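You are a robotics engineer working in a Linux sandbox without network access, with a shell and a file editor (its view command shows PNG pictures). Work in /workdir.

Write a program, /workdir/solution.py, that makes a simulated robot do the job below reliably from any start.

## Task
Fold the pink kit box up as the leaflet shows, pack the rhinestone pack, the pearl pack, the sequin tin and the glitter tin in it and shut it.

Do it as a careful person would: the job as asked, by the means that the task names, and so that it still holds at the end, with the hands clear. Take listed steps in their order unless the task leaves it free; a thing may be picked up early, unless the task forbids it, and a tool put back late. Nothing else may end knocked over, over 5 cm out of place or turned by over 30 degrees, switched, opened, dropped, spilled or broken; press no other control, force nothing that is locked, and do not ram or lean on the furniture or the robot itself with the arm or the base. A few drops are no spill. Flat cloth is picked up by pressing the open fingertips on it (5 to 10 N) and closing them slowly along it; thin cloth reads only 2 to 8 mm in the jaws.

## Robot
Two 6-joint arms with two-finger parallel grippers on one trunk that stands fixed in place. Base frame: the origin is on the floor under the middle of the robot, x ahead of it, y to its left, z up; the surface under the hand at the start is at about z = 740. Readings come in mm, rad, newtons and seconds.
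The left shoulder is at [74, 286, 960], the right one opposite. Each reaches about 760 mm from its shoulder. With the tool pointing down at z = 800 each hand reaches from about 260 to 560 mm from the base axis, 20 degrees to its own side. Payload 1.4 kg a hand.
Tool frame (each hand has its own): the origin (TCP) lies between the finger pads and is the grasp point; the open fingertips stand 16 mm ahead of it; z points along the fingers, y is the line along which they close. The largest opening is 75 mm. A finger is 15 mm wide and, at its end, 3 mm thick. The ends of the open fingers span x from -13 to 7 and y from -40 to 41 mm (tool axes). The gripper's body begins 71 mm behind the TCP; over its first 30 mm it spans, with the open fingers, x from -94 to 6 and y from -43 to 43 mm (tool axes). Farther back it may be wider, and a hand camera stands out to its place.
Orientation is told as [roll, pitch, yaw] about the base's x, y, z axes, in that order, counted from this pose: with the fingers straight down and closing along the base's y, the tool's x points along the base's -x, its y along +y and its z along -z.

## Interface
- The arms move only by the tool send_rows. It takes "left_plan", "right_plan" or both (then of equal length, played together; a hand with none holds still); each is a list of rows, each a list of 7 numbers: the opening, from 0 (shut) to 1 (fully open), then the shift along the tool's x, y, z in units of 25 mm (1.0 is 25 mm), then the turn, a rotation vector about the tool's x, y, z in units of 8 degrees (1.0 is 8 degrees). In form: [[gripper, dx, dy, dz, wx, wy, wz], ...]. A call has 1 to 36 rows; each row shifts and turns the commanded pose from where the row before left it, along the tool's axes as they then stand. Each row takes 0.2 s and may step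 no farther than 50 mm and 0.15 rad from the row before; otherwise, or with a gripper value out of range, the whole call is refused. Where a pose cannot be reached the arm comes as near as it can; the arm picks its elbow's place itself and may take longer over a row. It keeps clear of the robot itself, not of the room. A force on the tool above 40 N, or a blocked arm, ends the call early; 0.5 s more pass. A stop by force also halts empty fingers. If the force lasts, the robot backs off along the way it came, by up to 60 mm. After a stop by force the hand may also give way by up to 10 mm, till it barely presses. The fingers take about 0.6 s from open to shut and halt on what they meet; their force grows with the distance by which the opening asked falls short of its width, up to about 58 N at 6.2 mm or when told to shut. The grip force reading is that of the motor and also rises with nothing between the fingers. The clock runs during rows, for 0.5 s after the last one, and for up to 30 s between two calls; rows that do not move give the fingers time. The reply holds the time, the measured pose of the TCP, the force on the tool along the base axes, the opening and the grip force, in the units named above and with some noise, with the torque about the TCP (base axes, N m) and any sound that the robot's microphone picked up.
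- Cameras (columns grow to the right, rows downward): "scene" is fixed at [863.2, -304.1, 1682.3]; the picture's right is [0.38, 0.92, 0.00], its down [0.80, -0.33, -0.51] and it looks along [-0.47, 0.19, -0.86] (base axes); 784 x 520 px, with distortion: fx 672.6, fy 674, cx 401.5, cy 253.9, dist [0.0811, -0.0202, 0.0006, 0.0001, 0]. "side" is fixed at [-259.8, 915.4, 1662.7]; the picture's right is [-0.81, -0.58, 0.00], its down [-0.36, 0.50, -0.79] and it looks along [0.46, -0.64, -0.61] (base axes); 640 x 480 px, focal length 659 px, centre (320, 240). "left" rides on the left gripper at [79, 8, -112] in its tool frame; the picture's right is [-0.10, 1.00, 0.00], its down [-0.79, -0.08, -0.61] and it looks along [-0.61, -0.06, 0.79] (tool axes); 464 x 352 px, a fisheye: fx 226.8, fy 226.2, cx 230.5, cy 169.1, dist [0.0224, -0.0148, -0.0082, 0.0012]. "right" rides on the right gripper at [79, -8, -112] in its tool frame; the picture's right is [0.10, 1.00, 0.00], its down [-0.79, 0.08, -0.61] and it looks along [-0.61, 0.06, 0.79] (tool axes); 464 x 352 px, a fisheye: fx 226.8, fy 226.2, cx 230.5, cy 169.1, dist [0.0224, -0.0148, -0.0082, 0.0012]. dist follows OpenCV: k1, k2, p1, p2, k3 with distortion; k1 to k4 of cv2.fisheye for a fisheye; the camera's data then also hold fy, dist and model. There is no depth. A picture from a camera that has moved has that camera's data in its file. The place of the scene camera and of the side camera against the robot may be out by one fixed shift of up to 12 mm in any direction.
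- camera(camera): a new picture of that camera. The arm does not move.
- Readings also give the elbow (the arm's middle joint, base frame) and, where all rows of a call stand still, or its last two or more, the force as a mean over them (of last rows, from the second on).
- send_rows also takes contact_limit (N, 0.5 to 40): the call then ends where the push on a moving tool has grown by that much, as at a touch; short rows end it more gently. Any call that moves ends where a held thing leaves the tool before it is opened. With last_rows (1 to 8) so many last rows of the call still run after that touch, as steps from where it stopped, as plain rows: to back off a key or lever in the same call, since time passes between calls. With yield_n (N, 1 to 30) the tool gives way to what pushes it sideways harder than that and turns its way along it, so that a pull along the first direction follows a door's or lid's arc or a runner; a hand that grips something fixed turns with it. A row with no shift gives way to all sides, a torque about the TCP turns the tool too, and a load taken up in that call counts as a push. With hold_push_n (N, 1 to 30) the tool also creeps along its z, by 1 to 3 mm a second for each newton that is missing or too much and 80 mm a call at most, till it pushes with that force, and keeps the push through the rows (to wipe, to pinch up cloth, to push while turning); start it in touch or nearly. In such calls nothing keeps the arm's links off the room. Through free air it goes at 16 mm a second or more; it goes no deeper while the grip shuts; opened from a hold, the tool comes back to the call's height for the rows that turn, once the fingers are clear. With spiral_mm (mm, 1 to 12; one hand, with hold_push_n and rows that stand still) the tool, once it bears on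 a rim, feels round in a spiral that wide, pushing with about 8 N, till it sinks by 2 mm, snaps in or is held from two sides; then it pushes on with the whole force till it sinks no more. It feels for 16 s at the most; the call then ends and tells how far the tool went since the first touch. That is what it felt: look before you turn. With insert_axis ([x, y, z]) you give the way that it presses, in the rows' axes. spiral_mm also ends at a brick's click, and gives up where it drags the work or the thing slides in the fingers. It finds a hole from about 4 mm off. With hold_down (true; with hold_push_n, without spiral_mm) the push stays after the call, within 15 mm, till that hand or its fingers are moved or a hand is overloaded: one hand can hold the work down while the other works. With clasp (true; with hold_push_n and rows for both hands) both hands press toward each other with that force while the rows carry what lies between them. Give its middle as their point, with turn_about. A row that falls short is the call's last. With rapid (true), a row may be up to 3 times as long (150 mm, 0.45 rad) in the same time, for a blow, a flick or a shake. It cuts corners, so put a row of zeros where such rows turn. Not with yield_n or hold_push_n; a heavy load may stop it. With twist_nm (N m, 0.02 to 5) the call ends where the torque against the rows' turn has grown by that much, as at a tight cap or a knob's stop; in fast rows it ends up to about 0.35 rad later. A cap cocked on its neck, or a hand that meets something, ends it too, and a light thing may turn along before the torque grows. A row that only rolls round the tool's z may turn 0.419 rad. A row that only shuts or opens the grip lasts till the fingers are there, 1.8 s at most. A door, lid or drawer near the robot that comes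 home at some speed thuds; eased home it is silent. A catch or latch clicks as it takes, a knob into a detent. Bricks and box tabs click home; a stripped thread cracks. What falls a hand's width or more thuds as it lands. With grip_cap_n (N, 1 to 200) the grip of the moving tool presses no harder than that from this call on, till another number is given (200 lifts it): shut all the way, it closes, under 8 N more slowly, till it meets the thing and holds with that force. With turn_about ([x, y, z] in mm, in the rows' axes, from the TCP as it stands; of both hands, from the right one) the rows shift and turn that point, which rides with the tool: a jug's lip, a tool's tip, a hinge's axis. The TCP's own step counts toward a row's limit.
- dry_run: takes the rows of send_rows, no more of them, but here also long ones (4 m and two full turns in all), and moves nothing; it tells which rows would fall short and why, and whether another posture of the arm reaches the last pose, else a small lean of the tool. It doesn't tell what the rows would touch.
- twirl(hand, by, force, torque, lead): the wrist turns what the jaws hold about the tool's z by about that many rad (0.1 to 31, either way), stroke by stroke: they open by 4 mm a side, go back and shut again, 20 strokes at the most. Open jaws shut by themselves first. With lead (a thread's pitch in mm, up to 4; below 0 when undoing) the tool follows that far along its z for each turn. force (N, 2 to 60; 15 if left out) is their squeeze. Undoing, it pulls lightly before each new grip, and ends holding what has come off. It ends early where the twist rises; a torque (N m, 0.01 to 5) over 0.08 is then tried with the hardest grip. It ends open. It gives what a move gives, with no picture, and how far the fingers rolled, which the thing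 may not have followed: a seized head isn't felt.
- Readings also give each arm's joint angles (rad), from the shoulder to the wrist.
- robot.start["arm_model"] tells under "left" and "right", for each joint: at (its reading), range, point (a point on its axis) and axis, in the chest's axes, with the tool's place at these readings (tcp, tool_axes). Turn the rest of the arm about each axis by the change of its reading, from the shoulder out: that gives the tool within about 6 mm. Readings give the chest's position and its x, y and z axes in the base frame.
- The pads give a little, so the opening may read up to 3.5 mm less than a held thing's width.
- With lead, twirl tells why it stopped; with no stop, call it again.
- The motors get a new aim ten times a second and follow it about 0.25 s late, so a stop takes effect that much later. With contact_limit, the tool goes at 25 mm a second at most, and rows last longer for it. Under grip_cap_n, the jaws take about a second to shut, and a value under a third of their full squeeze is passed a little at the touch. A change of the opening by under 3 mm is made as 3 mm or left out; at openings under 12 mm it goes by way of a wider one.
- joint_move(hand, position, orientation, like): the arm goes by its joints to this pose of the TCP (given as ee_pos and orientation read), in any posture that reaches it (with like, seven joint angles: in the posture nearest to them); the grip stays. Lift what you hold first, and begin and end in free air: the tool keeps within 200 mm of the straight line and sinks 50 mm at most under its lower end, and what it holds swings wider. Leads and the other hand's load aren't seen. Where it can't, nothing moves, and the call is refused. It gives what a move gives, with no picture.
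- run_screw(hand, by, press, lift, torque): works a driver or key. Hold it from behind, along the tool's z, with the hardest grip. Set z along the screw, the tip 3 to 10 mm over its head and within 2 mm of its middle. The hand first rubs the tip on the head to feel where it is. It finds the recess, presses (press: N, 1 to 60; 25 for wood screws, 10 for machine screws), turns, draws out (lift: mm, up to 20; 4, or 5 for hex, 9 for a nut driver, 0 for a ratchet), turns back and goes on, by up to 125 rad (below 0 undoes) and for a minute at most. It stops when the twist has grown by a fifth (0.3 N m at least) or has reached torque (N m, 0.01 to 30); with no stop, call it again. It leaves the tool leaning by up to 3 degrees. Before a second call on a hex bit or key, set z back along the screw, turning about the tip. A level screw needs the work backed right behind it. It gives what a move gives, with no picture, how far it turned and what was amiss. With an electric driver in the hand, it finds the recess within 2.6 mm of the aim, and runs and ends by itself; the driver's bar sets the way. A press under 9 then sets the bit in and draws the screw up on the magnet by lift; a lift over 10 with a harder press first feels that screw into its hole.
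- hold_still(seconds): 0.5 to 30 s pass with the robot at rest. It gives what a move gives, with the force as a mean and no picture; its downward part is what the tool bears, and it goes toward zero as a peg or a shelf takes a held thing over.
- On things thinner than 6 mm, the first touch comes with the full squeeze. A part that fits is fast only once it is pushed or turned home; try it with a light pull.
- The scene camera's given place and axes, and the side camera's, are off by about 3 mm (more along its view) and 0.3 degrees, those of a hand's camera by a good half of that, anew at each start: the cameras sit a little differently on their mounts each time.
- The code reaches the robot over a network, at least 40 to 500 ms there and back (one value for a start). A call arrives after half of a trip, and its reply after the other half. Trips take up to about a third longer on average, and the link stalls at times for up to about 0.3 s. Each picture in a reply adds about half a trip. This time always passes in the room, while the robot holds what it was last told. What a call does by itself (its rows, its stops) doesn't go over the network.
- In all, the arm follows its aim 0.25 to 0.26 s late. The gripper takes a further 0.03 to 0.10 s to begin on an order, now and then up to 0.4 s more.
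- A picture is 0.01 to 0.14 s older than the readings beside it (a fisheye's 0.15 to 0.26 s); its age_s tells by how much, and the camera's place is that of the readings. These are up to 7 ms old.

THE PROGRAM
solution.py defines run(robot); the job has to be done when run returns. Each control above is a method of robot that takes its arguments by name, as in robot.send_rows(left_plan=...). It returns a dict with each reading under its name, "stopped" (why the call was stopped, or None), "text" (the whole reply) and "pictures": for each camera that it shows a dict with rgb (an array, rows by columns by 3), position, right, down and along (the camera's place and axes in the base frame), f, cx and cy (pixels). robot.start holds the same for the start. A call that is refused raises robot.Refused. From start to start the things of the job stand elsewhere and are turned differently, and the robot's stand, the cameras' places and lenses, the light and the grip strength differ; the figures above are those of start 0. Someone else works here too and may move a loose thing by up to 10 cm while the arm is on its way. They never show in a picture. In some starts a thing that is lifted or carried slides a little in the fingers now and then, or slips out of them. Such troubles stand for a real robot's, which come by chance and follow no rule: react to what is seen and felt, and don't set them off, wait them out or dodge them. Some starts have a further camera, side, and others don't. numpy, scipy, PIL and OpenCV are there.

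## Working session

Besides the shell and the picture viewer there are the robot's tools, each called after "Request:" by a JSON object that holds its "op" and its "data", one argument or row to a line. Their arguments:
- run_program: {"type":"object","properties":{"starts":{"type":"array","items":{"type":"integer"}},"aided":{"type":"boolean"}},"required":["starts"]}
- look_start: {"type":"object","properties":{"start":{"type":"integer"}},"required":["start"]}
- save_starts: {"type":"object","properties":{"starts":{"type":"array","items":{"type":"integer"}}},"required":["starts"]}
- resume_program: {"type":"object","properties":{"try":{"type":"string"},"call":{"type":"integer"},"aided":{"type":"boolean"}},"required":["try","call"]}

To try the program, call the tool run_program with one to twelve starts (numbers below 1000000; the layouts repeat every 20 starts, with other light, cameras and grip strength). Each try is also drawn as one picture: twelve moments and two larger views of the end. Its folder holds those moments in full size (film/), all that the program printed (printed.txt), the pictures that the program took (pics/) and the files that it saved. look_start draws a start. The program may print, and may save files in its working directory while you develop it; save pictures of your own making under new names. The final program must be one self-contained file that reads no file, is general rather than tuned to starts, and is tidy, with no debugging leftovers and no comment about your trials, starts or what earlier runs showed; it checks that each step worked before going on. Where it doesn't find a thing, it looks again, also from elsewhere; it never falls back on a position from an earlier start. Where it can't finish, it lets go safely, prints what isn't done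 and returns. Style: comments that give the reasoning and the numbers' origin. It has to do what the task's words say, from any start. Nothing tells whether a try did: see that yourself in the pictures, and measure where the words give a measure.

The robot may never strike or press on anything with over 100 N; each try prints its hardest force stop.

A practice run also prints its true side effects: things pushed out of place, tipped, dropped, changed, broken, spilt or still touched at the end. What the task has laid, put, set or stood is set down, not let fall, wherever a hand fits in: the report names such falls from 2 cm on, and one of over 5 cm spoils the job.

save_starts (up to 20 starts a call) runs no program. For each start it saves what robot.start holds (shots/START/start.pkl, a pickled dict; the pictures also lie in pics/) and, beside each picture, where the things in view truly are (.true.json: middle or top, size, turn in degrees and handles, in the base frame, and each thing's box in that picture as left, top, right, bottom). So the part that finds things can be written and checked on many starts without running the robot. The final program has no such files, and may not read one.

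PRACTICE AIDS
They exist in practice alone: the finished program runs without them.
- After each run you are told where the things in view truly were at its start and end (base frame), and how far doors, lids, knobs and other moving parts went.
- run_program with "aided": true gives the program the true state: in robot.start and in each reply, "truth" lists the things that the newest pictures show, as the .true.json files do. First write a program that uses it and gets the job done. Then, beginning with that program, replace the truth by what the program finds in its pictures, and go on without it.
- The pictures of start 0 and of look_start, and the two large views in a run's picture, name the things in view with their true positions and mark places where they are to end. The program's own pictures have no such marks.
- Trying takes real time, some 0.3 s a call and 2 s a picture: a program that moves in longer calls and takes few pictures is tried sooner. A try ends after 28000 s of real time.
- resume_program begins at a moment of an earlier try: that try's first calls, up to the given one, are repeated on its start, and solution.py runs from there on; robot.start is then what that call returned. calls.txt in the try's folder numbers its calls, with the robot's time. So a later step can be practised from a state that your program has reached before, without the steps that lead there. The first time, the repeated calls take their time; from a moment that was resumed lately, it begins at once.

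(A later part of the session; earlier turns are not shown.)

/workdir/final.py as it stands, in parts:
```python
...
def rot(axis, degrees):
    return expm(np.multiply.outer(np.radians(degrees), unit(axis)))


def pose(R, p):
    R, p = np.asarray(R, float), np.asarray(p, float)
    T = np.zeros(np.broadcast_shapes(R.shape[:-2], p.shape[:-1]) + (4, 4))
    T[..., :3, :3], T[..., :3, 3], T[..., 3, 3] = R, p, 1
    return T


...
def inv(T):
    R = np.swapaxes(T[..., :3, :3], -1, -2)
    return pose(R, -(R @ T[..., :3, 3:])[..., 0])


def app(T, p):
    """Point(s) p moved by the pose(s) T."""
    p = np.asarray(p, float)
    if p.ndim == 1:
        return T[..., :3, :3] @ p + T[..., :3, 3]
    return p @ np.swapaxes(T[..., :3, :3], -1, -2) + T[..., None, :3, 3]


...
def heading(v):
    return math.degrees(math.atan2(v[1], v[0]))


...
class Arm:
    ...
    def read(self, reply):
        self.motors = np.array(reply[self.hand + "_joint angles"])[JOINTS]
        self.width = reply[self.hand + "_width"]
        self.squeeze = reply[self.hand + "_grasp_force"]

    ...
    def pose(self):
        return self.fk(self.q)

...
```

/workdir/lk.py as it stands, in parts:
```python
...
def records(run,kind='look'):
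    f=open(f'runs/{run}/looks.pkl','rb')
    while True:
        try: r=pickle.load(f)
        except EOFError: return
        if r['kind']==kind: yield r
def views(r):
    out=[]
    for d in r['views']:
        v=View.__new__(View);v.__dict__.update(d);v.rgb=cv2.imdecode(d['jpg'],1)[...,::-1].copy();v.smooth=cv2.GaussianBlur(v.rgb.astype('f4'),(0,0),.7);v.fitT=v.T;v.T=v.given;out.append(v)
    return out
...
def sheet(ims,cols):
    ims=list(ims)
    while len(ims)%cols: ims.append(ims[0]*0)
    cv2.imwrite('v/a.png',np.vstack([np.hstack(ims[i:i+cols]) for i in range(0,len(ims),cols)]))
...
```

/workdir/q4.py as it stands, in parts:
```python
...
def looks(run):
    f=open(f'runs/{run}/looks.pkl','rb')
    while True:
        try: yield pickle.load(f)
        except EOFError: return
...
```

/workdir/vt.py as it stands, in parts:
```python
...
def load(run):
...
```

Request:
{"op": "run_program", "data": {
  "starts": [51,67,43,54],
  "aided": true
}}

```text
start 51: the program ran to its end; ended at 1952 s after 852 calls; force stops 0; side effects: none; picture: runs/065_start51/film.png
truly, at the start (base frame, mm): pink kit box middle [324.0, 164.0, 750.0], turned 0.0 degrees; rhinestone pack middle [209.0, -123.0, 758.0], turned 90.0 degrees; pink kit box inside top [324.0, 165.0, 752.0], turned 0.0 degrees; pearl pack middle [244.0, -227.0, 758.0], turned 128.0 degrees; sequin tin middle [465.0, -60.0, 758.0], turned 7.0 degrees; glitter tin middle [196.0, -34.0, 758.0], turned -149.0 degrees; teal project board middle [324.0, 165.0, 744.0], turned -90.0 degrees; pink kit box front wall middle [323.0, 50.0, 750.0], turned to -0.0 degrees (shut 90.0, open 0.0); pink kit box left side middle [216.0, 164.0, 750.0], turned to -0.0 degrees (shut 90.0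, open 0.0); pink kit box wall top middle [323.0, 20.0, 750.0], turned to -0.0 degrees (shut 90.0, open 0.0); pink kit box right side middle [432.0, 163.0, 750.0], turned to -0.0 degrees (shut 90.0, open 0.0); pink kit box left front ear middle [215.0, 52.0, 750.0], turned to -0.0 degrees (shut 90.0, open 0.0); pink kit box inner wall middle [323.0, -9.0, 750.0], turned to -0.0 degrees (shut 90.0, open 0.0); pink kit box right front ear middle [431.0, 50.0, 750.0], turned to -0.0 degrees (shut 90.0, open 0.0); pink kit box back wall middle [325.0, 277.0, 750.0], turned to -0.0 degrees (shut 90.0, open 0.0); pink kit box left back ear middle [217.0, 277.0, 750.0], turned to 0.0 degrees (shut 90.0, open 0.0)
truly, at the end (base frame, mm): pink kit box middle [360.0, 65.0, 750.0], turned 15.0 degrees; rhinestone pack middle [333.0, 31.0, 761.0], turned 15.0 degrees; pink kit box inside top [359.0, 67.0, 752.0], turned 15.0 degrees; pearl pack middle [394.0, 47.0, 761.0], turned -165.0 degrees; sequin tin middle [531.0, -75.0, 749.0], turned 16.0 degrees; glitter tin middle [184.0, -35.0, 758.0], turned -150.0 degrees; pink kit box lid flap middle [277.0, 367.0, 770.0], turned to 62.5 degrees (shut 90.0, open 0.0); pink kit box right lid wing middle [374.0, 302.0, 771.0], turned to 92.7 degrees (shut 90.0, open 0.0); pink kit box lid middle [301.0, 278.0, 751.0], turned to -0.0 degrees (shut 90.0, open 0.0); pink kit box left lid wing middle [225.0, 261.0, 771.0], turned to 87.5 degrees (shut 90.0, open 0.0); pink kit box back wall middle [330.0, 174.0, 751.0], turned to 0.0 degrees (shut 90.0, open 0.0); teal project board middle [323.0, 165.0, 744.0], turned -90.0 degrees; pink kit box right back ear middle [389.0, 158.0, 778.0], turned to 91.7 degrees (shut 90.0, open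 0.0); pink kit box left back ear middle [288.0, 129.0, 777.0], turned to 94.9 degrees (shut 90.0, open 0.0); pink kit box wall top middle [382.0, -16.0, 804.0], turned to 84.1 degrees (shut 90.0, open 0.0); pink kit box front wall middle [383.0, -19.0, 777.0], turned to 89.5 degrees (shut 90.0, open 0.0)
truly, parts that move: pink kit box front wall turns from 90 (shut) to 0 (open) degrees: -0 at the start, -0.4 to 90.8 on the way, 89.5 at the end; pink kit box left side turns from 90 (shut) to 0 (open) degrees: -0 at the start, -0 to 140.6 on the way, 89.2 at the end; pink kit box wall top turns from 90 (shut) to 0 (open) degrees: -0 at the start, -0.5 to 92.6 on the way, 84.1 at the end; pink kit box right side turns from 90 (shut) to 0 (open) degrees: -0 at the start, -0 to 143.5 on the way, 88.9 at the end; pink kit box left front ear turns from 90 (shut) to 0 (open) degrees: -0 at the start, -12.3 to 158.9 on the way, 89.6 at the end; pink kit box inner wall turns from 90 (shut) to 0 (open) degrees: -0 at the start, -0 to 108.5 on the way, 95.1 at the end; pink kit box right front ear turns from 90 (shut) to 0 (open) degrees: -0 at the start, -15.9 to 156.9 on the way, 89.6 at the end; pink kit box back wall turns from 90 (shut) to 0 (open) degrees: -0 at the start, -1.9 to 1.9 on the way, 0 at the end
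[850 1710s] GAVE UP the sequin tin is not packed

start 67: the program ran to its end; ended at 1983 s after 909 calls; force stops 0; side effects: none; picture: runs/065_start67/film.png
truly, at the start (base frame, mm): pink kit box middle [339.0, 39.0, 750.0], turned 0.0 degrees; rhinestone pack middle [278.0, -278.0, 758.0], turned -155.0 degrees; pink kit box inside top [339.0, 41.0, 752.0], turned 0.0 degrees; pearl pack middle [355.0, -290.0, 758.0], turned 149.0 degrees; sequin tin middle [456.0, -175.0, 758.0], turned 76.0 degrees; glitter tin middle [327.0, -390.0, 758.0], turned -168.0 degrees; pink kit box left side middle [231.0, 39.0, 750.0], turned to -0.0 degrees (shut 90.0, open 0.0); teal project board middle [339.0, 41.0, 744.0], turned -90.0 degrees; pink kit box left front ear middle [231.0, -74.0, 750.0], turned to -0.0 degrees (shut 90.0, open 0.0); pink kit box front wall middle [339.0, -74.0, 750.0], turned to -0.0 degrees (shut 90.0, open 0.0); pink kit box wall top middle [340.0, -104.0, 750.0], turned to -0.0 degrees (shut 90.0, open 0.0); pink kit box left back ear middle [231.0, 151.0, 750.0], turned to 0.0 degrees (shut 90.0, open 0.0); pink kit box inner wall middle [340.0, -134.0, 750.0], turned to -0.0 degrees (shut 90.0, open 0.0); pink kit box back wall middle [339.0, 152.0, 750.0], turned to -0.0 degrees (shut 90.0, open 0.0); pink kit box right side middle [447.0, 39.0, 750.0], turned to -0.0 degrees (shut 90.0, open 0.0); pink kit box right front ear middle [447.0, -73.0, 750.0], turned to -0.0 degrees (shut 90.0, open 0.0)
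truly, at the end (base frame, mm): pink kit box middle [355.0, 65.0, 750.0], turned 4.0 degrees; pink kit box inside top [355.0, 66.0, 752.0], turned 4.0 degrees; pink t-shirt middle [387.0, 640.0, 762.0], its own corners (two of the hem, then the upper outer ends) [[336.0, 617.0, 743.0], [391.0, 646.0, 742.0], [419.0, 578.0, 741.0], [343.0, 755.0, 741.0]], the middle of its top edge [432.0, 675.0, 742.0], 22% lying open; pink kit box back wall middle [350.0, 152.0, 777.0], turned to 88.1 degrees (shut 90.0, open 0.0); pink kit box right back ear middle [403.0, 150.0, 777.0], turned to 92.3 degrees (shut 90.0, open 0.0); pink kit box wall top middle [361.0, -19.0, 804.0], turned to 83.2 degrees (shut 90.0, open 0.0); pink kit box front wall middle [361.0, -22.0, 777.0], turned to 89.5 degrees (shut 90.0, open 0.0); pink kit box inner wall middle [360.0, -15.0, 778.0], turned to 96.0 degrees (shut 90.0, open 0.0); pink kit box lid flap middle [360.0, -10.0, 775.0], turned to 85.6 degrees (shut 90.0, open 0.0); pink kit box lid middle [355.0, 72.0, 800.0], turned to 94.3 degrees (shut 90.0, open 0.0); pink kit box left lid wing middle [278.0, 64.0, 779.0], turned to 88.1 degrees (shut 90.0, open 0.0); pink kit box left side middle [274.0, 60.0, 777.0], turned to 89.8 degrees (shut 90.0, open 0.0); pink kit box right lid wing middle [432.0, 74.0, 779.0], turned to 89.6 degrees (shut 90.0, open 0.0); pink kit box right side middle [437.0, 70.0, 777.0], turned to 89.8 degrees (shut 90.0, open 0.0); teal project board middle [339.0, 41.0, 744.0], turned -90.0 degrees
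truly, parts that move: pink kit box left side turns from 90 (shut) to 0 (open) degrees: -0 at the start, -0 to 139.6 on the way, 89.8 at the end; pink kit box left front ear turns from 90 (shut) to 0 (open) degrees: -0 at the start, -10.2 to 152.9 on the way, 89.6 at the end; pink kit box front wall turns from 90 (shut) to 0 (open) degrees: -0 at the start, -0.1 to 90.7 on the way, 89.5 at the end; pink kit box wall top turns from 90 (shut) to 0 (open) degrees: -0 at the start, -0.4 to 96.2 on the way, 83.2 at the end; pink kit box left back ear turns from 90 (shut) to 0 (open) degrees: 0 at the start, -10.2 to 158.5 on the way, 92.6 at the end; pink kit box inner wall turns from 90 (shut) to 0 (open) degrees: -0 at the start, -0 to 110.6 on the way, 96 at the end; pink kit box back wall turns from 90 (shut) to 0 (open) degrees: -0 at the start, -1.6 to 90.6 on the way, 88.1 at the end; pink kit box right side turns from 90 (shut) to 0 (open) degrees: -0 at the start, -0 to 144.7 on the way, 89.8 at the end
[906 1972s] ALL DONE

start 43: the program ran to its end; ended at 2203 s after 937 calls; force stops 1, the hardest at 40 N; side effects: none; picture: runs/065_start43/film.png
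truly, at the start (base frame, mm): pink kit box middle [329.0, 206.0, 750.0], turned 1.0 degrees; rhinestone pack middle [293.0, -128.0, 758.0], turned 169.0 degrees; pink kit box inside top [329.0, 208.0, 752.0], turned 1.0 degrees; pearl pack middle [479.0, -104.0, 758.0], turned -178.0 degrees; sequin tin middle [368.0, -44.0, 758.0], turned -78.0 degrees; glitter tin middle [402.0, -238.0, 756.0], turned 10.0 degrees; pink kit box left side middle [221.0, 205.0, 750.0], turned to -0.0 degrees (shut 90.0, open 0.0); teal project board middle [329.0, 208.0, 744.0], turned -89.0 degrees; pink kit box front wall middle [330.0, 93.0, 750.0], turned to -0.0 degrees (shut 90.0, open 0.0); pink kit box left front ear middle [222.0, 93.0, 750.0], turned to -0.0 degrees (shut 90.0, open 0.0); pink kit box wall top middle [330.0, 63.0, 750.0], turned to 0.0 degrees (shut 90.0, open 0.0); pink kit box inner wall middle [331.0, 34.0, 750.0], turned to 0.0 degrees (shut 90.0, open 0.0); pink kit box back wall middle [327.0, 320.0, 750.0], turned to -0.0 degrees (shut 90.0, open 0.0); pink kit box right side middle [437.0, 208.0, 750.0], turned to -0.0 degrees (shut 90.0, open 0.0); pink kit box left back ear middle [219.0, 318.0, 750.0], turned to 0.0 degrees (shut 90.0, open 0.0); pink kit box right front ear middle [438.0, 95.0, 750.0], turned to -0.0 degrees (shut 90.0, open 0.0)
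truly, at the end (base frame, mm): pink kit box middle [410.0, 51.0, 750.0], turned 0.0 degrees; rhinestone pack middle [377.0, 20.0, 761.0], turned 179.0 degrees; pink kit box inside top [410.0, 52.0, 752.0], turned 0.0 degrees; pearl pack middle [439.0, 22.0, 761.0], turned 180.0 degrees; sequin tin middle [383.0, 91.0, 761.0], turned -48.0 degrees; glitter tin middle [438.0, 83.0, 761.0], turned 162.0 degrees; teal project board middle [329.0, 208.0, 744.0], turned -89.0 degrees; pink kit box left back ear middle [358.0, 134.0, 777.0], turned to 90.0 degrees (shut 90.0, open 0.0); pink kit box back wall middle [410.0, 138.0, 777.0], turned to 87.8 degrees (shut 90.0, open 0.0); pink kit box right back ear middle [462.0, 134.0, 777.0], turned to 90.1 degrees (shut 90.0, open 0.0); pink kit box left front ear middle [358.0, -33.0, 777.0], turned to 89.6 degrees (shut 90.0, open 0.0); pink kit box wall top middle [410.0, -33.0, 804.0], turned to 79.4 degrees (shut 90.0, open 0.0); pink kit box front wall middle [410.0, -36.0, 777.0], turned to 89.6 degrees (shut 90.0, open 0.0); pink kit box inner wall middle [410.0, -29.0, 779.0], turned to 99.7 degrees (shut 90.0, open 0.0); pink kit box lid flap middle [410.0, -25.0, 775.0], turned to 85.3 degrees (shut 90.0, open 0.0); pink kit box left lid wing middle [332.0, 55.0, 779.0], turned to 88.1 degrees (shut 90.0, open 0.0)
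truly, parts that move: pink kit box left side turns from 90 (shut) to 0 (open) degrees: -0 at the start, -0 to 137.8 on the way, 89.7 at the end; pink kit box front wall turns from 90 (shut) to 0 (open) degrees: -0 at the start, -0.1 to 91.1 on the way, 89.6 at the end; pink kit box left front ear turns from 90 (shut) to 0 (open) degrees: -0 at the start, -6.5 to 157.5 on the way, 89.6 at the end; pink kit box wall top turns from 90 (shut) to 0 (open) degrees: 0 at the start, -0.4 to 87.5 on the way, 79.4 at the end; pink kit box inner wall turns from 90 (shut) to 0 (open) degrees: 0 at the start, 0 to 110.9 on the way, 99.7 at the end; pink kit box back wall turns from 90 (shut) to 0 (open) degrees: -0 at the start, -1.6 to 90.6 on the way, 87.8 at the end; pink kit box right side turns from 90 (shut) to 0 (open) degrees: -0 at the start, -0 to 146.9 on the way, 89.7 at the end; pink kit box left back ear turns from 90 (shut) to 0 (open) degrees: 0 at the start, -6.5 to 165.4 on the way, 90 at the end
[934 2192s] ALL DONE

start 54: the program ran to its end; ended at 2353 s after 1050 calls; force stops 0; side effects: none; picture: runs/065_start54/film.png
truly, at the start (base frame, mm): pink kit box middle [322.0, 184.0, 750.0], turned 0.0 degrees; rhinestone pack middle [266.0, -251.0, 758.0], turned 14.0 degrees; pink kit box inside top [322.0, 186.0, 752.0], turned 0.0 degrees; pearl pack middle [352.0, -157.0, 758.0], turned -177.0 degrees; sequin tin middle [262.0, -146.0, 758.0], turned 162.0 degrees; glitter tin middle [480.0, -151.0, 758.0], turned -158.0 degrees; pink kit box front wall middle [322.0, 71.0, 750.0], turned to -0.0 degrees (shut 90.0, open 0.0); pink kit box wall top middle [322.0, 41.0, 750.0], turned to -0.0 degrees (shut 90.0, open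 0.0); teal project board middle [322.0, 186.0, 744.0], turned -90.0 degrees; pink kit box inner wall middle [322.0, 11.0, 750.0], turned to -0.0 degrees (shut 90.0, open 0.0); pink kit box left front ear middle [214.0, 72.0, 750.0], turned to -0.0 degrees (shut 90.0, open 0.0); pink kit box left side middle [214.0, 184.0, 750.0], turned to -0.0 degrees (shut 90.0, open 0.0); pink kit box right front ear middle [430.0, 71.0, 750.0], turned to -0.0 degrees (shut 90.0, open 0.0); pink kit box right side middle [430.0, 184.0, 750.0], turned to -0.0 degrees (shut 90.0, open 0.0); pink kit box back wall middle [322.0, 297.0, 750.0], turned to -0.0 degrees (shut 90.0, open 0.0); pink kit box left back ear middle [214.0, 297.0, 750.0], turned to 0.0 degrees (shut 90.0, open 0.0)
truly, at the end (base frame, mm): pink kit box middle [378.0, 68.0, 750.0], turned 11.0 degrees; rhinestone pack middle [354.0, 29.0, 761.0], turned -169.0 degrees; pink kit box inside top [377.0, 69.0, 752.0], turned 11.0 degrees; pearl pack middle [340.0, 96.0, 761.0], turned -169.0 degrees; sequin tin middle [403.0, 121.0, 761.0], turned 54.0 degrees; teal project board middle [322.0, 185.0, 744.0], turned -90.0 degrees; pink kit box back wall middle [360.0, 154.0, 777.0], turned to 87.7 degrees (shut 90.0, open 0.0); pink kit box right back ear middle [413.0, 160.0, 777.0], turned to 89.5 degrees (shut 90.0, open 0.0); pink kit box left back ear middle [310.0, 139.0, 777.0], turned to 89.6 degrees (shut 90.0, open 0.0); pink kit box lid middle [376.0, 75.0, 800.0], turned to 94.6 degrees (shut 90.0, open 0.0); pink kit box wall top middle [394.0, -14.0, 804.0], turned to 79.4 degrees (shut 90.0, open 0.0); pink kit box right lid wing middle [453.0, 87.0, 779.0], turned to 89.4 degrees (shut 90.0,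 open 0.0); pink kit box left lid wing middle [301.0, 57.0, 779.0], turned to 88.3 degrees (shut 90.0, open 0.0); pink kit box front wall middle [395.0, -17.0, 777.0], turned to 89.6 degrees (shut 90.0, open 0.0); pink kit box left side middle [298.0, 52.0, 777.0], turned to 89.7 degrees (shut 90.0, open 0.0); pink kit box right side middle [458.0, 84.0, 777.0], turned to 89.7 degrees (shut 90.0, open 0.0)
truly, parts that move: pink kit box front wall turns from 90 (shut) to 0 (open) degrees: -0 at the start, -0 to 90.8 on the way, 89.6 at the end; pink kit box wall top turns from 90 (shut) to 0 (open) degrees: -0 at the start, -0.4 to 91.5 on the way, 79.4 at the end; pink kit box inner wall turns from 90 (shut) to 0 (open) degrees: -0 at the start, -0 to 110.8 on the way, 99.7 at the end; pink kit box left front ear turns from 90 (shut) to 0 (open) degrees: -0 at the start, -11 to 155.7 on the way, 89.6 at the end; pink kit box left side turns from 90 (shut) to 0 (open) degrees: -0 at the start, -0 to 140 on the way, 89.7 at the end; pink kit box right front ear turns from 90 (shut) to 0 (open) degrees: -0 at the start, -20.4 to 157.6 on the way, 89.6 at the end; pink kit box right side turns from 90 (shut) to 0 (open) degrees: -0 at the start, -0 to 143.5 on the way, 89.7 at the end; pink kit box back wall turns from 90 (shut) to 0 (open) degrees: -0 at the start, -1.8 to 90.6 on the way, 87.7 at the end
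[1047 2337s] ALL DONE
```

```bash
cd /workdir; sed -n '/MARK packing the rhin/,$p' runs/065_start51/log.txt | grep -v "^left_\|^right_" | cut -c1-190; tail -1 mock_a.txt; pgrep -a mock2; pgrep -af mock2
```

```text
[792 1604s] MARK packing the rhinestone pack true: fw90 wt84 iw95 lf62 ls89 lfe90 lbe95 llw88 rs89 rfe90 rbe92 rlw93
[795 1611s] L71 find_th (360,50,16) e(0,1,1)
[795 1611s] find rhine find_t [ 210. -137.  758.] e[1. 2. 0.] 1
[795 1611s]  plan pack: r 25 42
[798 1628s] find rhine pick [ 207. -138.  758.] e[-2.  1. -0.] -0
[806 1650s] L72 find_th (360,50,16) e(0,1,1)
[806 1650s] find rhine find_t [ 439. -157.  758.] e[ 0.  2. -0.] -1
[806 1650s]  plan pack: r 2 42
[809 1658s] find rhine pick [ 439. -159.  758.] e[ 1.  0. -0.] 0
[818 1674s] L73 pack (360,49,15) e(0,-0,0)
[818 1674s] find rhine pack [333.  15. 761.] e[ 0.  0. -0.] 1
[818 1674s] MARK packing the pearl pack true: fw90 wt84 iw95 lf62 ls89 lfe90 lbe95 llw88 rs89 rfe90 rbe92 rlw93
[821 1680s] L74 find_th (360,50,16) e(0,1,1)
[821 1680s] find pearl find_t [ 245. -241.  758.] e[1. 2. 0.] 0
[821 1680s]  plan pack: r 11 42
[824 1685s] find pearl pick [ 248. -241.  758.] e[ 4.  2. -0.] 1
[833 1703s] L75 pack (360,49,15) e(0,-0,0)
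[833 1703s] find pearl pack [393.  31. 761.] e[-1. -0. -0.] 4
[833 1703s] MARK packing the sequin tin true: fw90 wt84 iw95 lf62 ls89 lfe90 lbe95 llw88 rs89 rfe90 rbe92 rlw93
[836 1710s] L76 find_th (360,50,15) e(0,1,0)
[836 1710s] find sequi find_t [530. -88. 751.] e[-1.  3.  2.] -32
[836 1710s] letting go: no arm can carry the sequin tin
[838 1710s] L77 find_th (360,50,15) e(-0,1,0)
[838 1710s] find sequi find_t [530. -88. 751.] e[-1.  3.  2.] -32
[838 1710s] letting go: no arm can carry the sequin tin
[840 1710s] L78 find_th (360,50,15) e(-0,1,0)
[840 1710s] find sequi find_t [530. -88. 751.] e[-1.  3.  2.] -32
[840 1710s] letting go: no arm can carry the sequin tin
[842 1710s] L79 find_th (360,50,15) e(-0,1,0)
[842 1710s] find sequi find_t [530. -88. 751.] e[-1.  3.  2.] -32
[842 1710s] letting go: no arm can carry the sequin tin
[844 1710s] L80 find_th (360,50,15) e(-0,1,0)
[844 1710s] find sequi find_t [530. -88. 751.] e[-1.  3.  2.] -32
[844 1710s] letting go: no arm can carry the sequin tin
[846 1710s] L81 find_th (360,50,15) e(0,1,0)
[846 1710s] find sequi find_t [530. -88. 751.] e[-1.  3.  2.] -32
[846 1710s] letting go: no arm can carry the sequin tin
[848 1710s] L82 find_th (360,50,15) e(0,1,0)
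[848 1710s] find sequi find_t [530. -88. 751.] e[-1.  3.  2.] -32
[848 1710s] letting go: no arm can carry the sequin tin
[850 1710s] L83 find_th (360,50,15) e(0,1,0)
[850 1710s] find sequi find_t [530. -88. 751.] e[-1.  3.  2.] -32
[850 1710s] letting go: no arm can carry the sequin tin
[850 1710s] GAVE UP the sequin tin is not packed
[852 1710s] MARK end true: fw90 wt84 iw95 lf62 ls89 lfe90 lbe95 llw88 rs89 rfe90 rbe92 rlw93
12 [1490s 195p cpu 324] l0 l0 l6 l4 drag(361,224,10) l10 l8 l11 l6 | drag(376,224,0) fold_:l51/18 fold_:l12/3 drag(391,149,10) fold_:r5/0 drag(346,149,0) fold_:r22/10 | raise:r13 | __ini:r14 | l0 l0 l6 l4 | l6 l10 l15 l9 l9 | l0 l6 l7 l4 | pack:r11 | fetch:r31 fetch:r31 fetch:r31 pack:r31 fetch:r31 fetch:r23 pack:l2 | pack:l3 | pack:l10 | drag(391,44,0) shut:l10 
```

```bash
cd /workdir && cat > w7.py <<'E'
exec(open('lk.py').read())
import json
r=[r for r in records('065_start51') if r['n']==76][0];vs=views(r)
ims=[cv2.resize(v.rgb[...,::-1],(940,624)) for v in vs[:2]];sheet(ims,2)
print([k for k in r['truth'] if 'pink kit' not in k])
for s in range(20):
    T={}
    for f in glob.glob(f'shots/{s}/pics/*.true.json'):
        t=json.load(open(f)); t=t if isinstance(t,list) else t.get('things',t)
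        T.update({x['name']:x for x in t})
    b=T['teal project board'];B=pose(rot(Z,(b['yaw']+180)%180-90),b['centre'])
    print(s,[(k,app(inv(B),x['centre']).round().tolist(),x.get('size'),x.get('yaw'),x.get('tilt')) for k,x in T.items() if 'leaf' in k or 'instr' in k], [k for k in T if not k.startswith(('pink kit','teal','rhine','pearl','sequ','glit'))])
E
python3 w7.py | cut -c1-250
```

```text
['rhinestone pack', 'pearl pack', 'sequin tin', 'glitter tin', 'teal project board', 'kit box leaflet']
0 [] []
1 [] []
2 [] []
3 [] []
4 [] []
5 [] []
6 [] []
7 [] []
8 [] []
9 [] []
10 [] []
11 [] []
12 [] []
13 [] []
14 [] []
15 [] []
16 [] []
17 [] []
18 [] []
19 [] []
```

View /workdir/v/a.png

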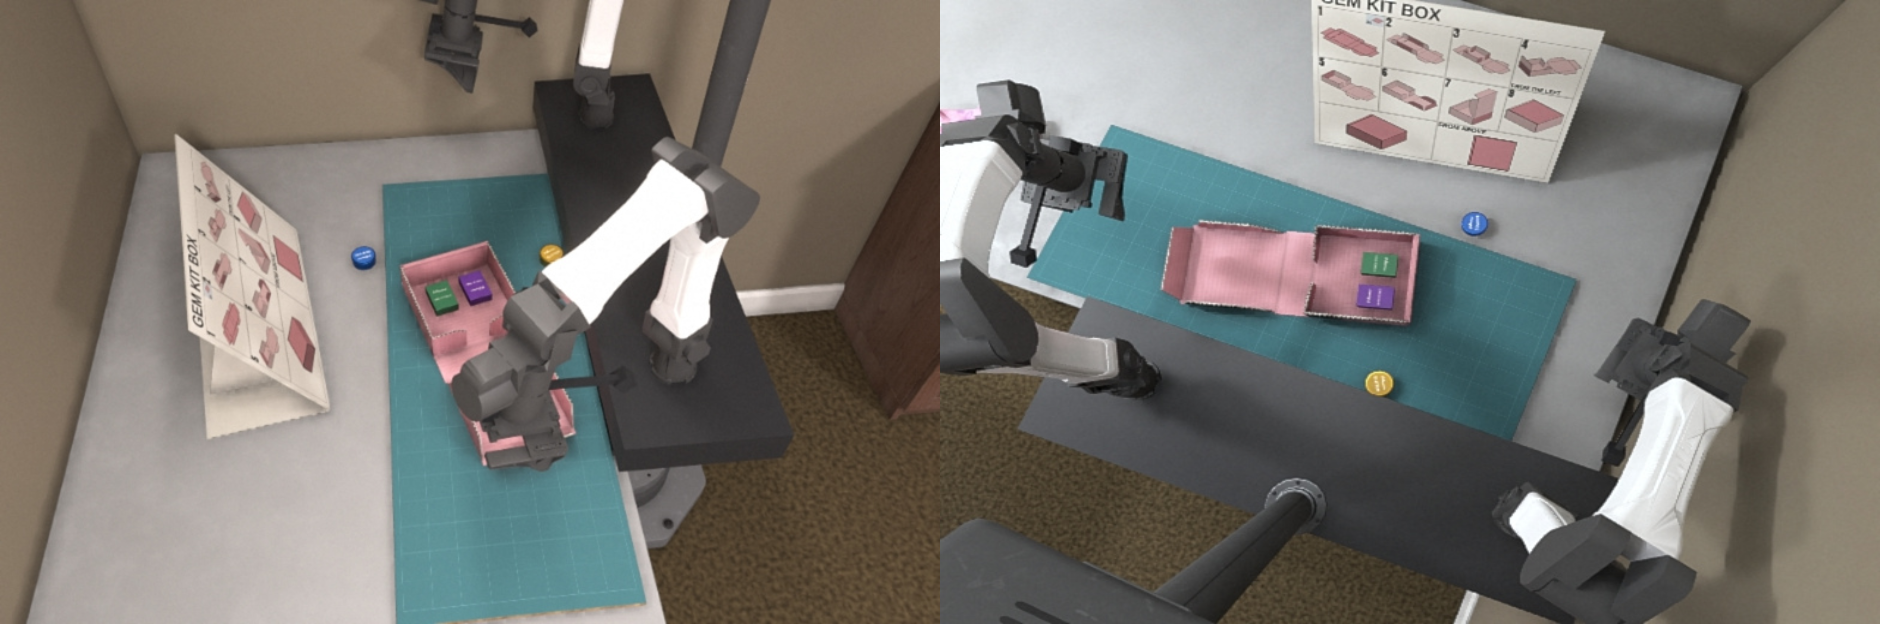

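```bash
cd /workdir && cat > w7.py <<'E'
exec(open('lk.py').read())
import re
seen=set()
for f in sorted(glob.glob('runs/0[456]*/looks.pkl')):
    run=f.split('/')[1];n=int(run.split('start')[1])
    try: r=list(records(run))[-1]
    except Exception as e: continue
    t=r['truth'].get('kit box leaflet');b=r['truth'].get('teal project board')
    if not t or not b: continue
    B=pose(rot(Z,(b['yaw']+180)%180-90),b['centre'])
    print(n%20,app(inv(B),t['centre']).round(),round(t['yaw']-heading(B[:3,0])),{k:v for k,v in t.items() if k not in('name','centre','yaw','call')})
E
python3 w7.py | sort -n | uniq | cut -c1-200
```

```text
0 [343. -99. 129.] -85 {'size': [420.0, 193.0, 265.0], 'tilt': 0, 'foot_top_z': [740.0, 1005.0]}
2 [336. -17. 129.] -93 {'size': [420.0, 193.0, 265.0], 'tilt': 0, 'foot_top_z': [740.0, 1005.0]}
3 [352. -94. 129.] -84 {'size': [420.0, 193.0, 265.0], 'tilt': 0, 'foot_top_z': [740.0, 1005.0]}
4 [373. -44. 129.] -101 {'size': [420.0, 193.0, 265.0], 'tilt': 0, 'foot_top_z': [740.0, 1005.0]}
4 [374. -43. 129.] -101 {'size': [420.0, 193.0, 265.0], 'tilt': 0, 'foot_top_z': [740.0, 1005.0]}
5 [351. -20. 129.] -82 {'size': [420.0, 193.0, 265.0], 'tilt': 0, 'foot_top_z': [740.0, 1005.0]}
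5 [351. -21. 129.] -82 {'size': [420.0, 193.0, 265.0], 'tilt': 0, 'foot_top_z': [740.0, 1005.0]}
6 [346. -84. 129.] -104 {'size': [420.0, 193.0, 265.0], 'tilt': 0, 'foot_top_z': [740.0, 1005.0]}
7 [323. -61. 129.] -90 {'size': [420.0, 193.0, 265.0], 'tilt': 0, 'foot_top_z': [740.0, 1005.0]}
7 [323. -62. 129.] -90 {'size': [420.0, 193.0, 265.0], 'tilt': 0, 'foot_top_z': [740.0, 1005.0]}
8 [ 323. -115.  129.] -98 {'size': [420.0, 193.0, 265.0], 'tilt': 0, 'foot_top_z': [740.0, 1005.0]}
10 [ 306. -144.  129.] -85 {'size': [420.0, 193.0, 265.0], 'tilt': 0, 'foot_top_z': [740.0, 1005.0]}
10 [ 307. -144.  129.] -85 {'size': [420.0, 193.0, 265.0], 'tilt': 0, 'foot_top_z': [740.0, 1005.0]}
11 [ 395. -108.  129.] -81 {'size': [420.0, 193.0, 265.0], 'tilt': 0, 'foot_top_z': [740.0, 1005.0]}
11 [ 396. -108.  129.] -81 {'size': [420.0, 193.0, 265.0], 'tilt': 0, 'foot_top_z': [740.0, 1005.0]}
12 [351. -70. 129.] -89 {'size': [420.0, 193.0, 265.0], 'tilt': 0, 'foot_top_z': [740.0, 1005.0]}
13 [331. -46. 129.] -81 {'size': [420.0, 193.0, 265.0], 'tilt': 0, 'foot_top_z': [740.0, 1005.0]}
14 [ 357. -112.  129.] -82 {'size': [420.0, 193.0, 265.0], 'tilt': 0, 'foot_top_z': [740.0, 1005.0]}
```

```bash
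cd /workdir && cat > w8.py <<'E'
exec(open('lk.py').read())
for run in sys.argv[1:]:
    last={}
    for r in records(run):
        for k in ('rhinestone pack','pearl pack','sequin tin','glitter tin','kit box leaflet','teal project board'):
            if k in r['truth']:
                c=np.array(r['truth'][k]['centre'])
                if k in last and np.linalg.norm(c-last[k][0])>2.5: print(run,k,last[k][0],'->',c,'calls',last[k][1],r['truth'][k]['call'])
                last[k]=c,r['truth'][k]['call']
E
python3 w8.py 065_start51 065_start67 065_start43 065_start54 | grep -v " 761\.\]"; cat lg.sh; W=150 ./lg.sh 065_start51 | head -60
```

```text
065_start51 glitter tin [195. -34. 758.] -> [188. -34. 758.] calls 188 213
065_start51 sequin tin [465. -60. 758.] -> [481. -63. 758.] calls 242 251
065_start51 sequin tin [483. -63. 758.] -> [499. -64. 756.] calls 298 319
065_start51 sequin tin [500. -64. 756.] -> [525. -76. 755.] calls 362 371
065_start51 sequin tin [525. -76. 755.] -> [531. -75. 749.] calls 386 400
065_start51 rhinestone pack [ 209. -123.  758.] -> [ 438. -143.  758.] calls 795 806
#!/bin/bash
# compact log: lg.sh run [from-pattern]
sed -n "/${2:-cal }/,\$p" runs/$1/log.txt | sed -E 's/^\[([0-9]+) [0-9]+s\] +/\1 /; s/ \(the readings are from after the stop\)//; s/; the commanded pose is now the measured one//; s/stopped in row/row/; s/the force on the tool passed its limit at/FORCE/; s/the held thing left the tool/LEFT/; s/ e\(-?[01],-?[01],-?[01]\)//; s/ L[0-9]+ / /; s/ inspect / /; s/ pinch / /' | awk '{ if ($0 ~ /^[0-9]+ (l|r)(s|lw|f) [lr] y/) printf "%s", $0" => "; else print }' | sed -E 's/=> [0-9]+ /=> /' | cut -c1-${W:-170}
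120 cal  17 10 3 2 2 3 2 1 1 x 3 2 9 4 5 3 2 1 1 1 3 1 1 off [  0. -16.] ['scene', 'side']
120 MARK the sides true: 
128 (324,148,-0) rs=0/-0
137 rs l y0 f1 r0 t17: 0>20 g 0,2,9,10,9,7,6,5 => (323,148,-0) rs=5/6
157 rs l y0 f1 r12 t36: 5>54 g 0,4,10,8,8,5,8,6,2,3,0 => (317,147,-1) rs=15/16
180 rs l y0 f1 r12 t36: 15>62 g 0,4,8,6,11,9,7,6,4,4,14,13,10,10 => (309,146,-1) rs=30/30
202 STOP row 4 (left hand): LEFT @ lift<fold<fold_<raise_flap
205 rs l y0 f1 r0 t36: 30>78 g 0,2,8,6,6,6,8,6,0,1,11,9,7,3,2,3 => (289,144,-1) rs=40/41
218 rs l y0 f1 r0 t32: 40>138 g 0,1,4,2 => (288,144,-1) rs=74/75
231 rs l y0 f1 r12 t32: 74>156 g 0,2,5,5 => (285,143,-1) rs=83/85
242 bring (286,143,-1)
242 drag to (382,102,0)
251 drag (384,103,-1)
259 (384,103,-1) ls=1/1
268 ls l y0 f-1 r0 t17: 1>26 g 0,8,18,16,14,12,9,8 => (383,103,-1) ls=10/10
290 ls l y-28 f-1 r0 t36: 10>56 g 0,0,7,11,10,8,6,8,5,4,6,19,19 => (386,102,-1) ls=25/24
308 STOP row 8 (left hand): LEFT @ bend_over<fold<fold_<raise_flap
311 ls l y0 f-1 r0 t30: 25>128 g 0,5,11,6,2,2,5,3,2,2,2,2 => (392,104,1) ls=60/61
323 ls l y0 f-1 r0 t26: 60>150 g 0,5,4 => (392,104,1) ls=78/80
336 ls l y0 f-1 r0 t26: 78>156 g 0,6,4,4 => (392,104,1) ls=84/84
344 MARK the ears true: ls84 rs83
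344 plan fold_ear: l 14 1 22
359 fold_ea (393,104,1) ls=77/79 lbe=96/96
362 bring (393,104,1)
362 drag to (397,72,9)
371 drag (399,72,10)
371 plan fold_ear: l 31 13 11
386 fold_ea (398,72,10) rs=79/80 rbe=93/93
386 plan fold_ear: r 6 2 22
400 fold_ea (398,72,10) ls=77/76 lfe=96/94
403 bring (398,72,10)
403 drag to (367,72,0)
412 drag (368,69,-0)
412 plan fold_ear: r 32 16 11
426 fold_ea (369,69,-0) rs=79/79 rfe=94/93
426 MARK the front wall true: ls78 lfe94 lbe96 rs79 rfe93 rbe93
426 plan raise_front: r 0 -1 0 left side
444 look_at (369,72,0) fw=56/50 wt=1/8 iw=1/3 ls=85/84 rs=79/79
444 MARK the inner wall true: fw50 wt8 iw3 ls84 lfe94 lbe96 rs79 rfe93 rbe93
447 bring (369,71,0) (wt 1/8)
447 drag to (382,72,9)
456 drag (384,72,9) (wt 1/8)
456 plan __init__: r 15 -1 10 right side
473 heard click, click
482 look_at (382,72,9) fw=90/90 wt=35/84 iw=70/95 ls=88/89 rs=91/89
482 MARK the lid flap true: fw90 wt84 iw95 ls89 lfe90 lbe96 rs89 rfe90 rbe93
490 (383,72,9) lf=0/0
499 lf l y0 f1 r0 t17: 0>27 g 0,0,13,13,11,8,6,5 => (382,73,9) lf=8/10
521 STOP row 4 (left hand): LEFT @ fold<fold_<raise_flap<run
523 letting go: row 4 (left hand): LEFT
532 (383,69,9) lf=24/26
547 STOP row 4 (left hand): LEFT @ fold<fold_<raise_flap<run
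549 letting go: row 4 (left hand): LEFT
558 (383,62,9) lf=38/39
562 lf l y0 f1 r0 t32: 38>114 g 0,0,0 => (383,60,9) lf=64/63
570 MARK the left lid wing true: fw90 wt84 iw95 lf63 ls89 lfe90 lbe95 rs89 rfe90 rbe92
578 (383,61,9) llw=5/0
590 llw l y5 f-1 r-12 t36: 5>56 g 0,0,10,9,8,5,9,6,6,5,0 => (384,60,9) llw=19/15
612 llw l y5 f-1 r-12 t36: 19>68 g 0,0,9,10,8,6,8,6,4,8,8,8,8 => (388,60,8) llw=28/30
633 llw l y-10 f-1 r0 t36: 28>94 g 0,0,10,5,6,0,0,5,0,0,10,10 => (393,57,7) llw=37/40
```

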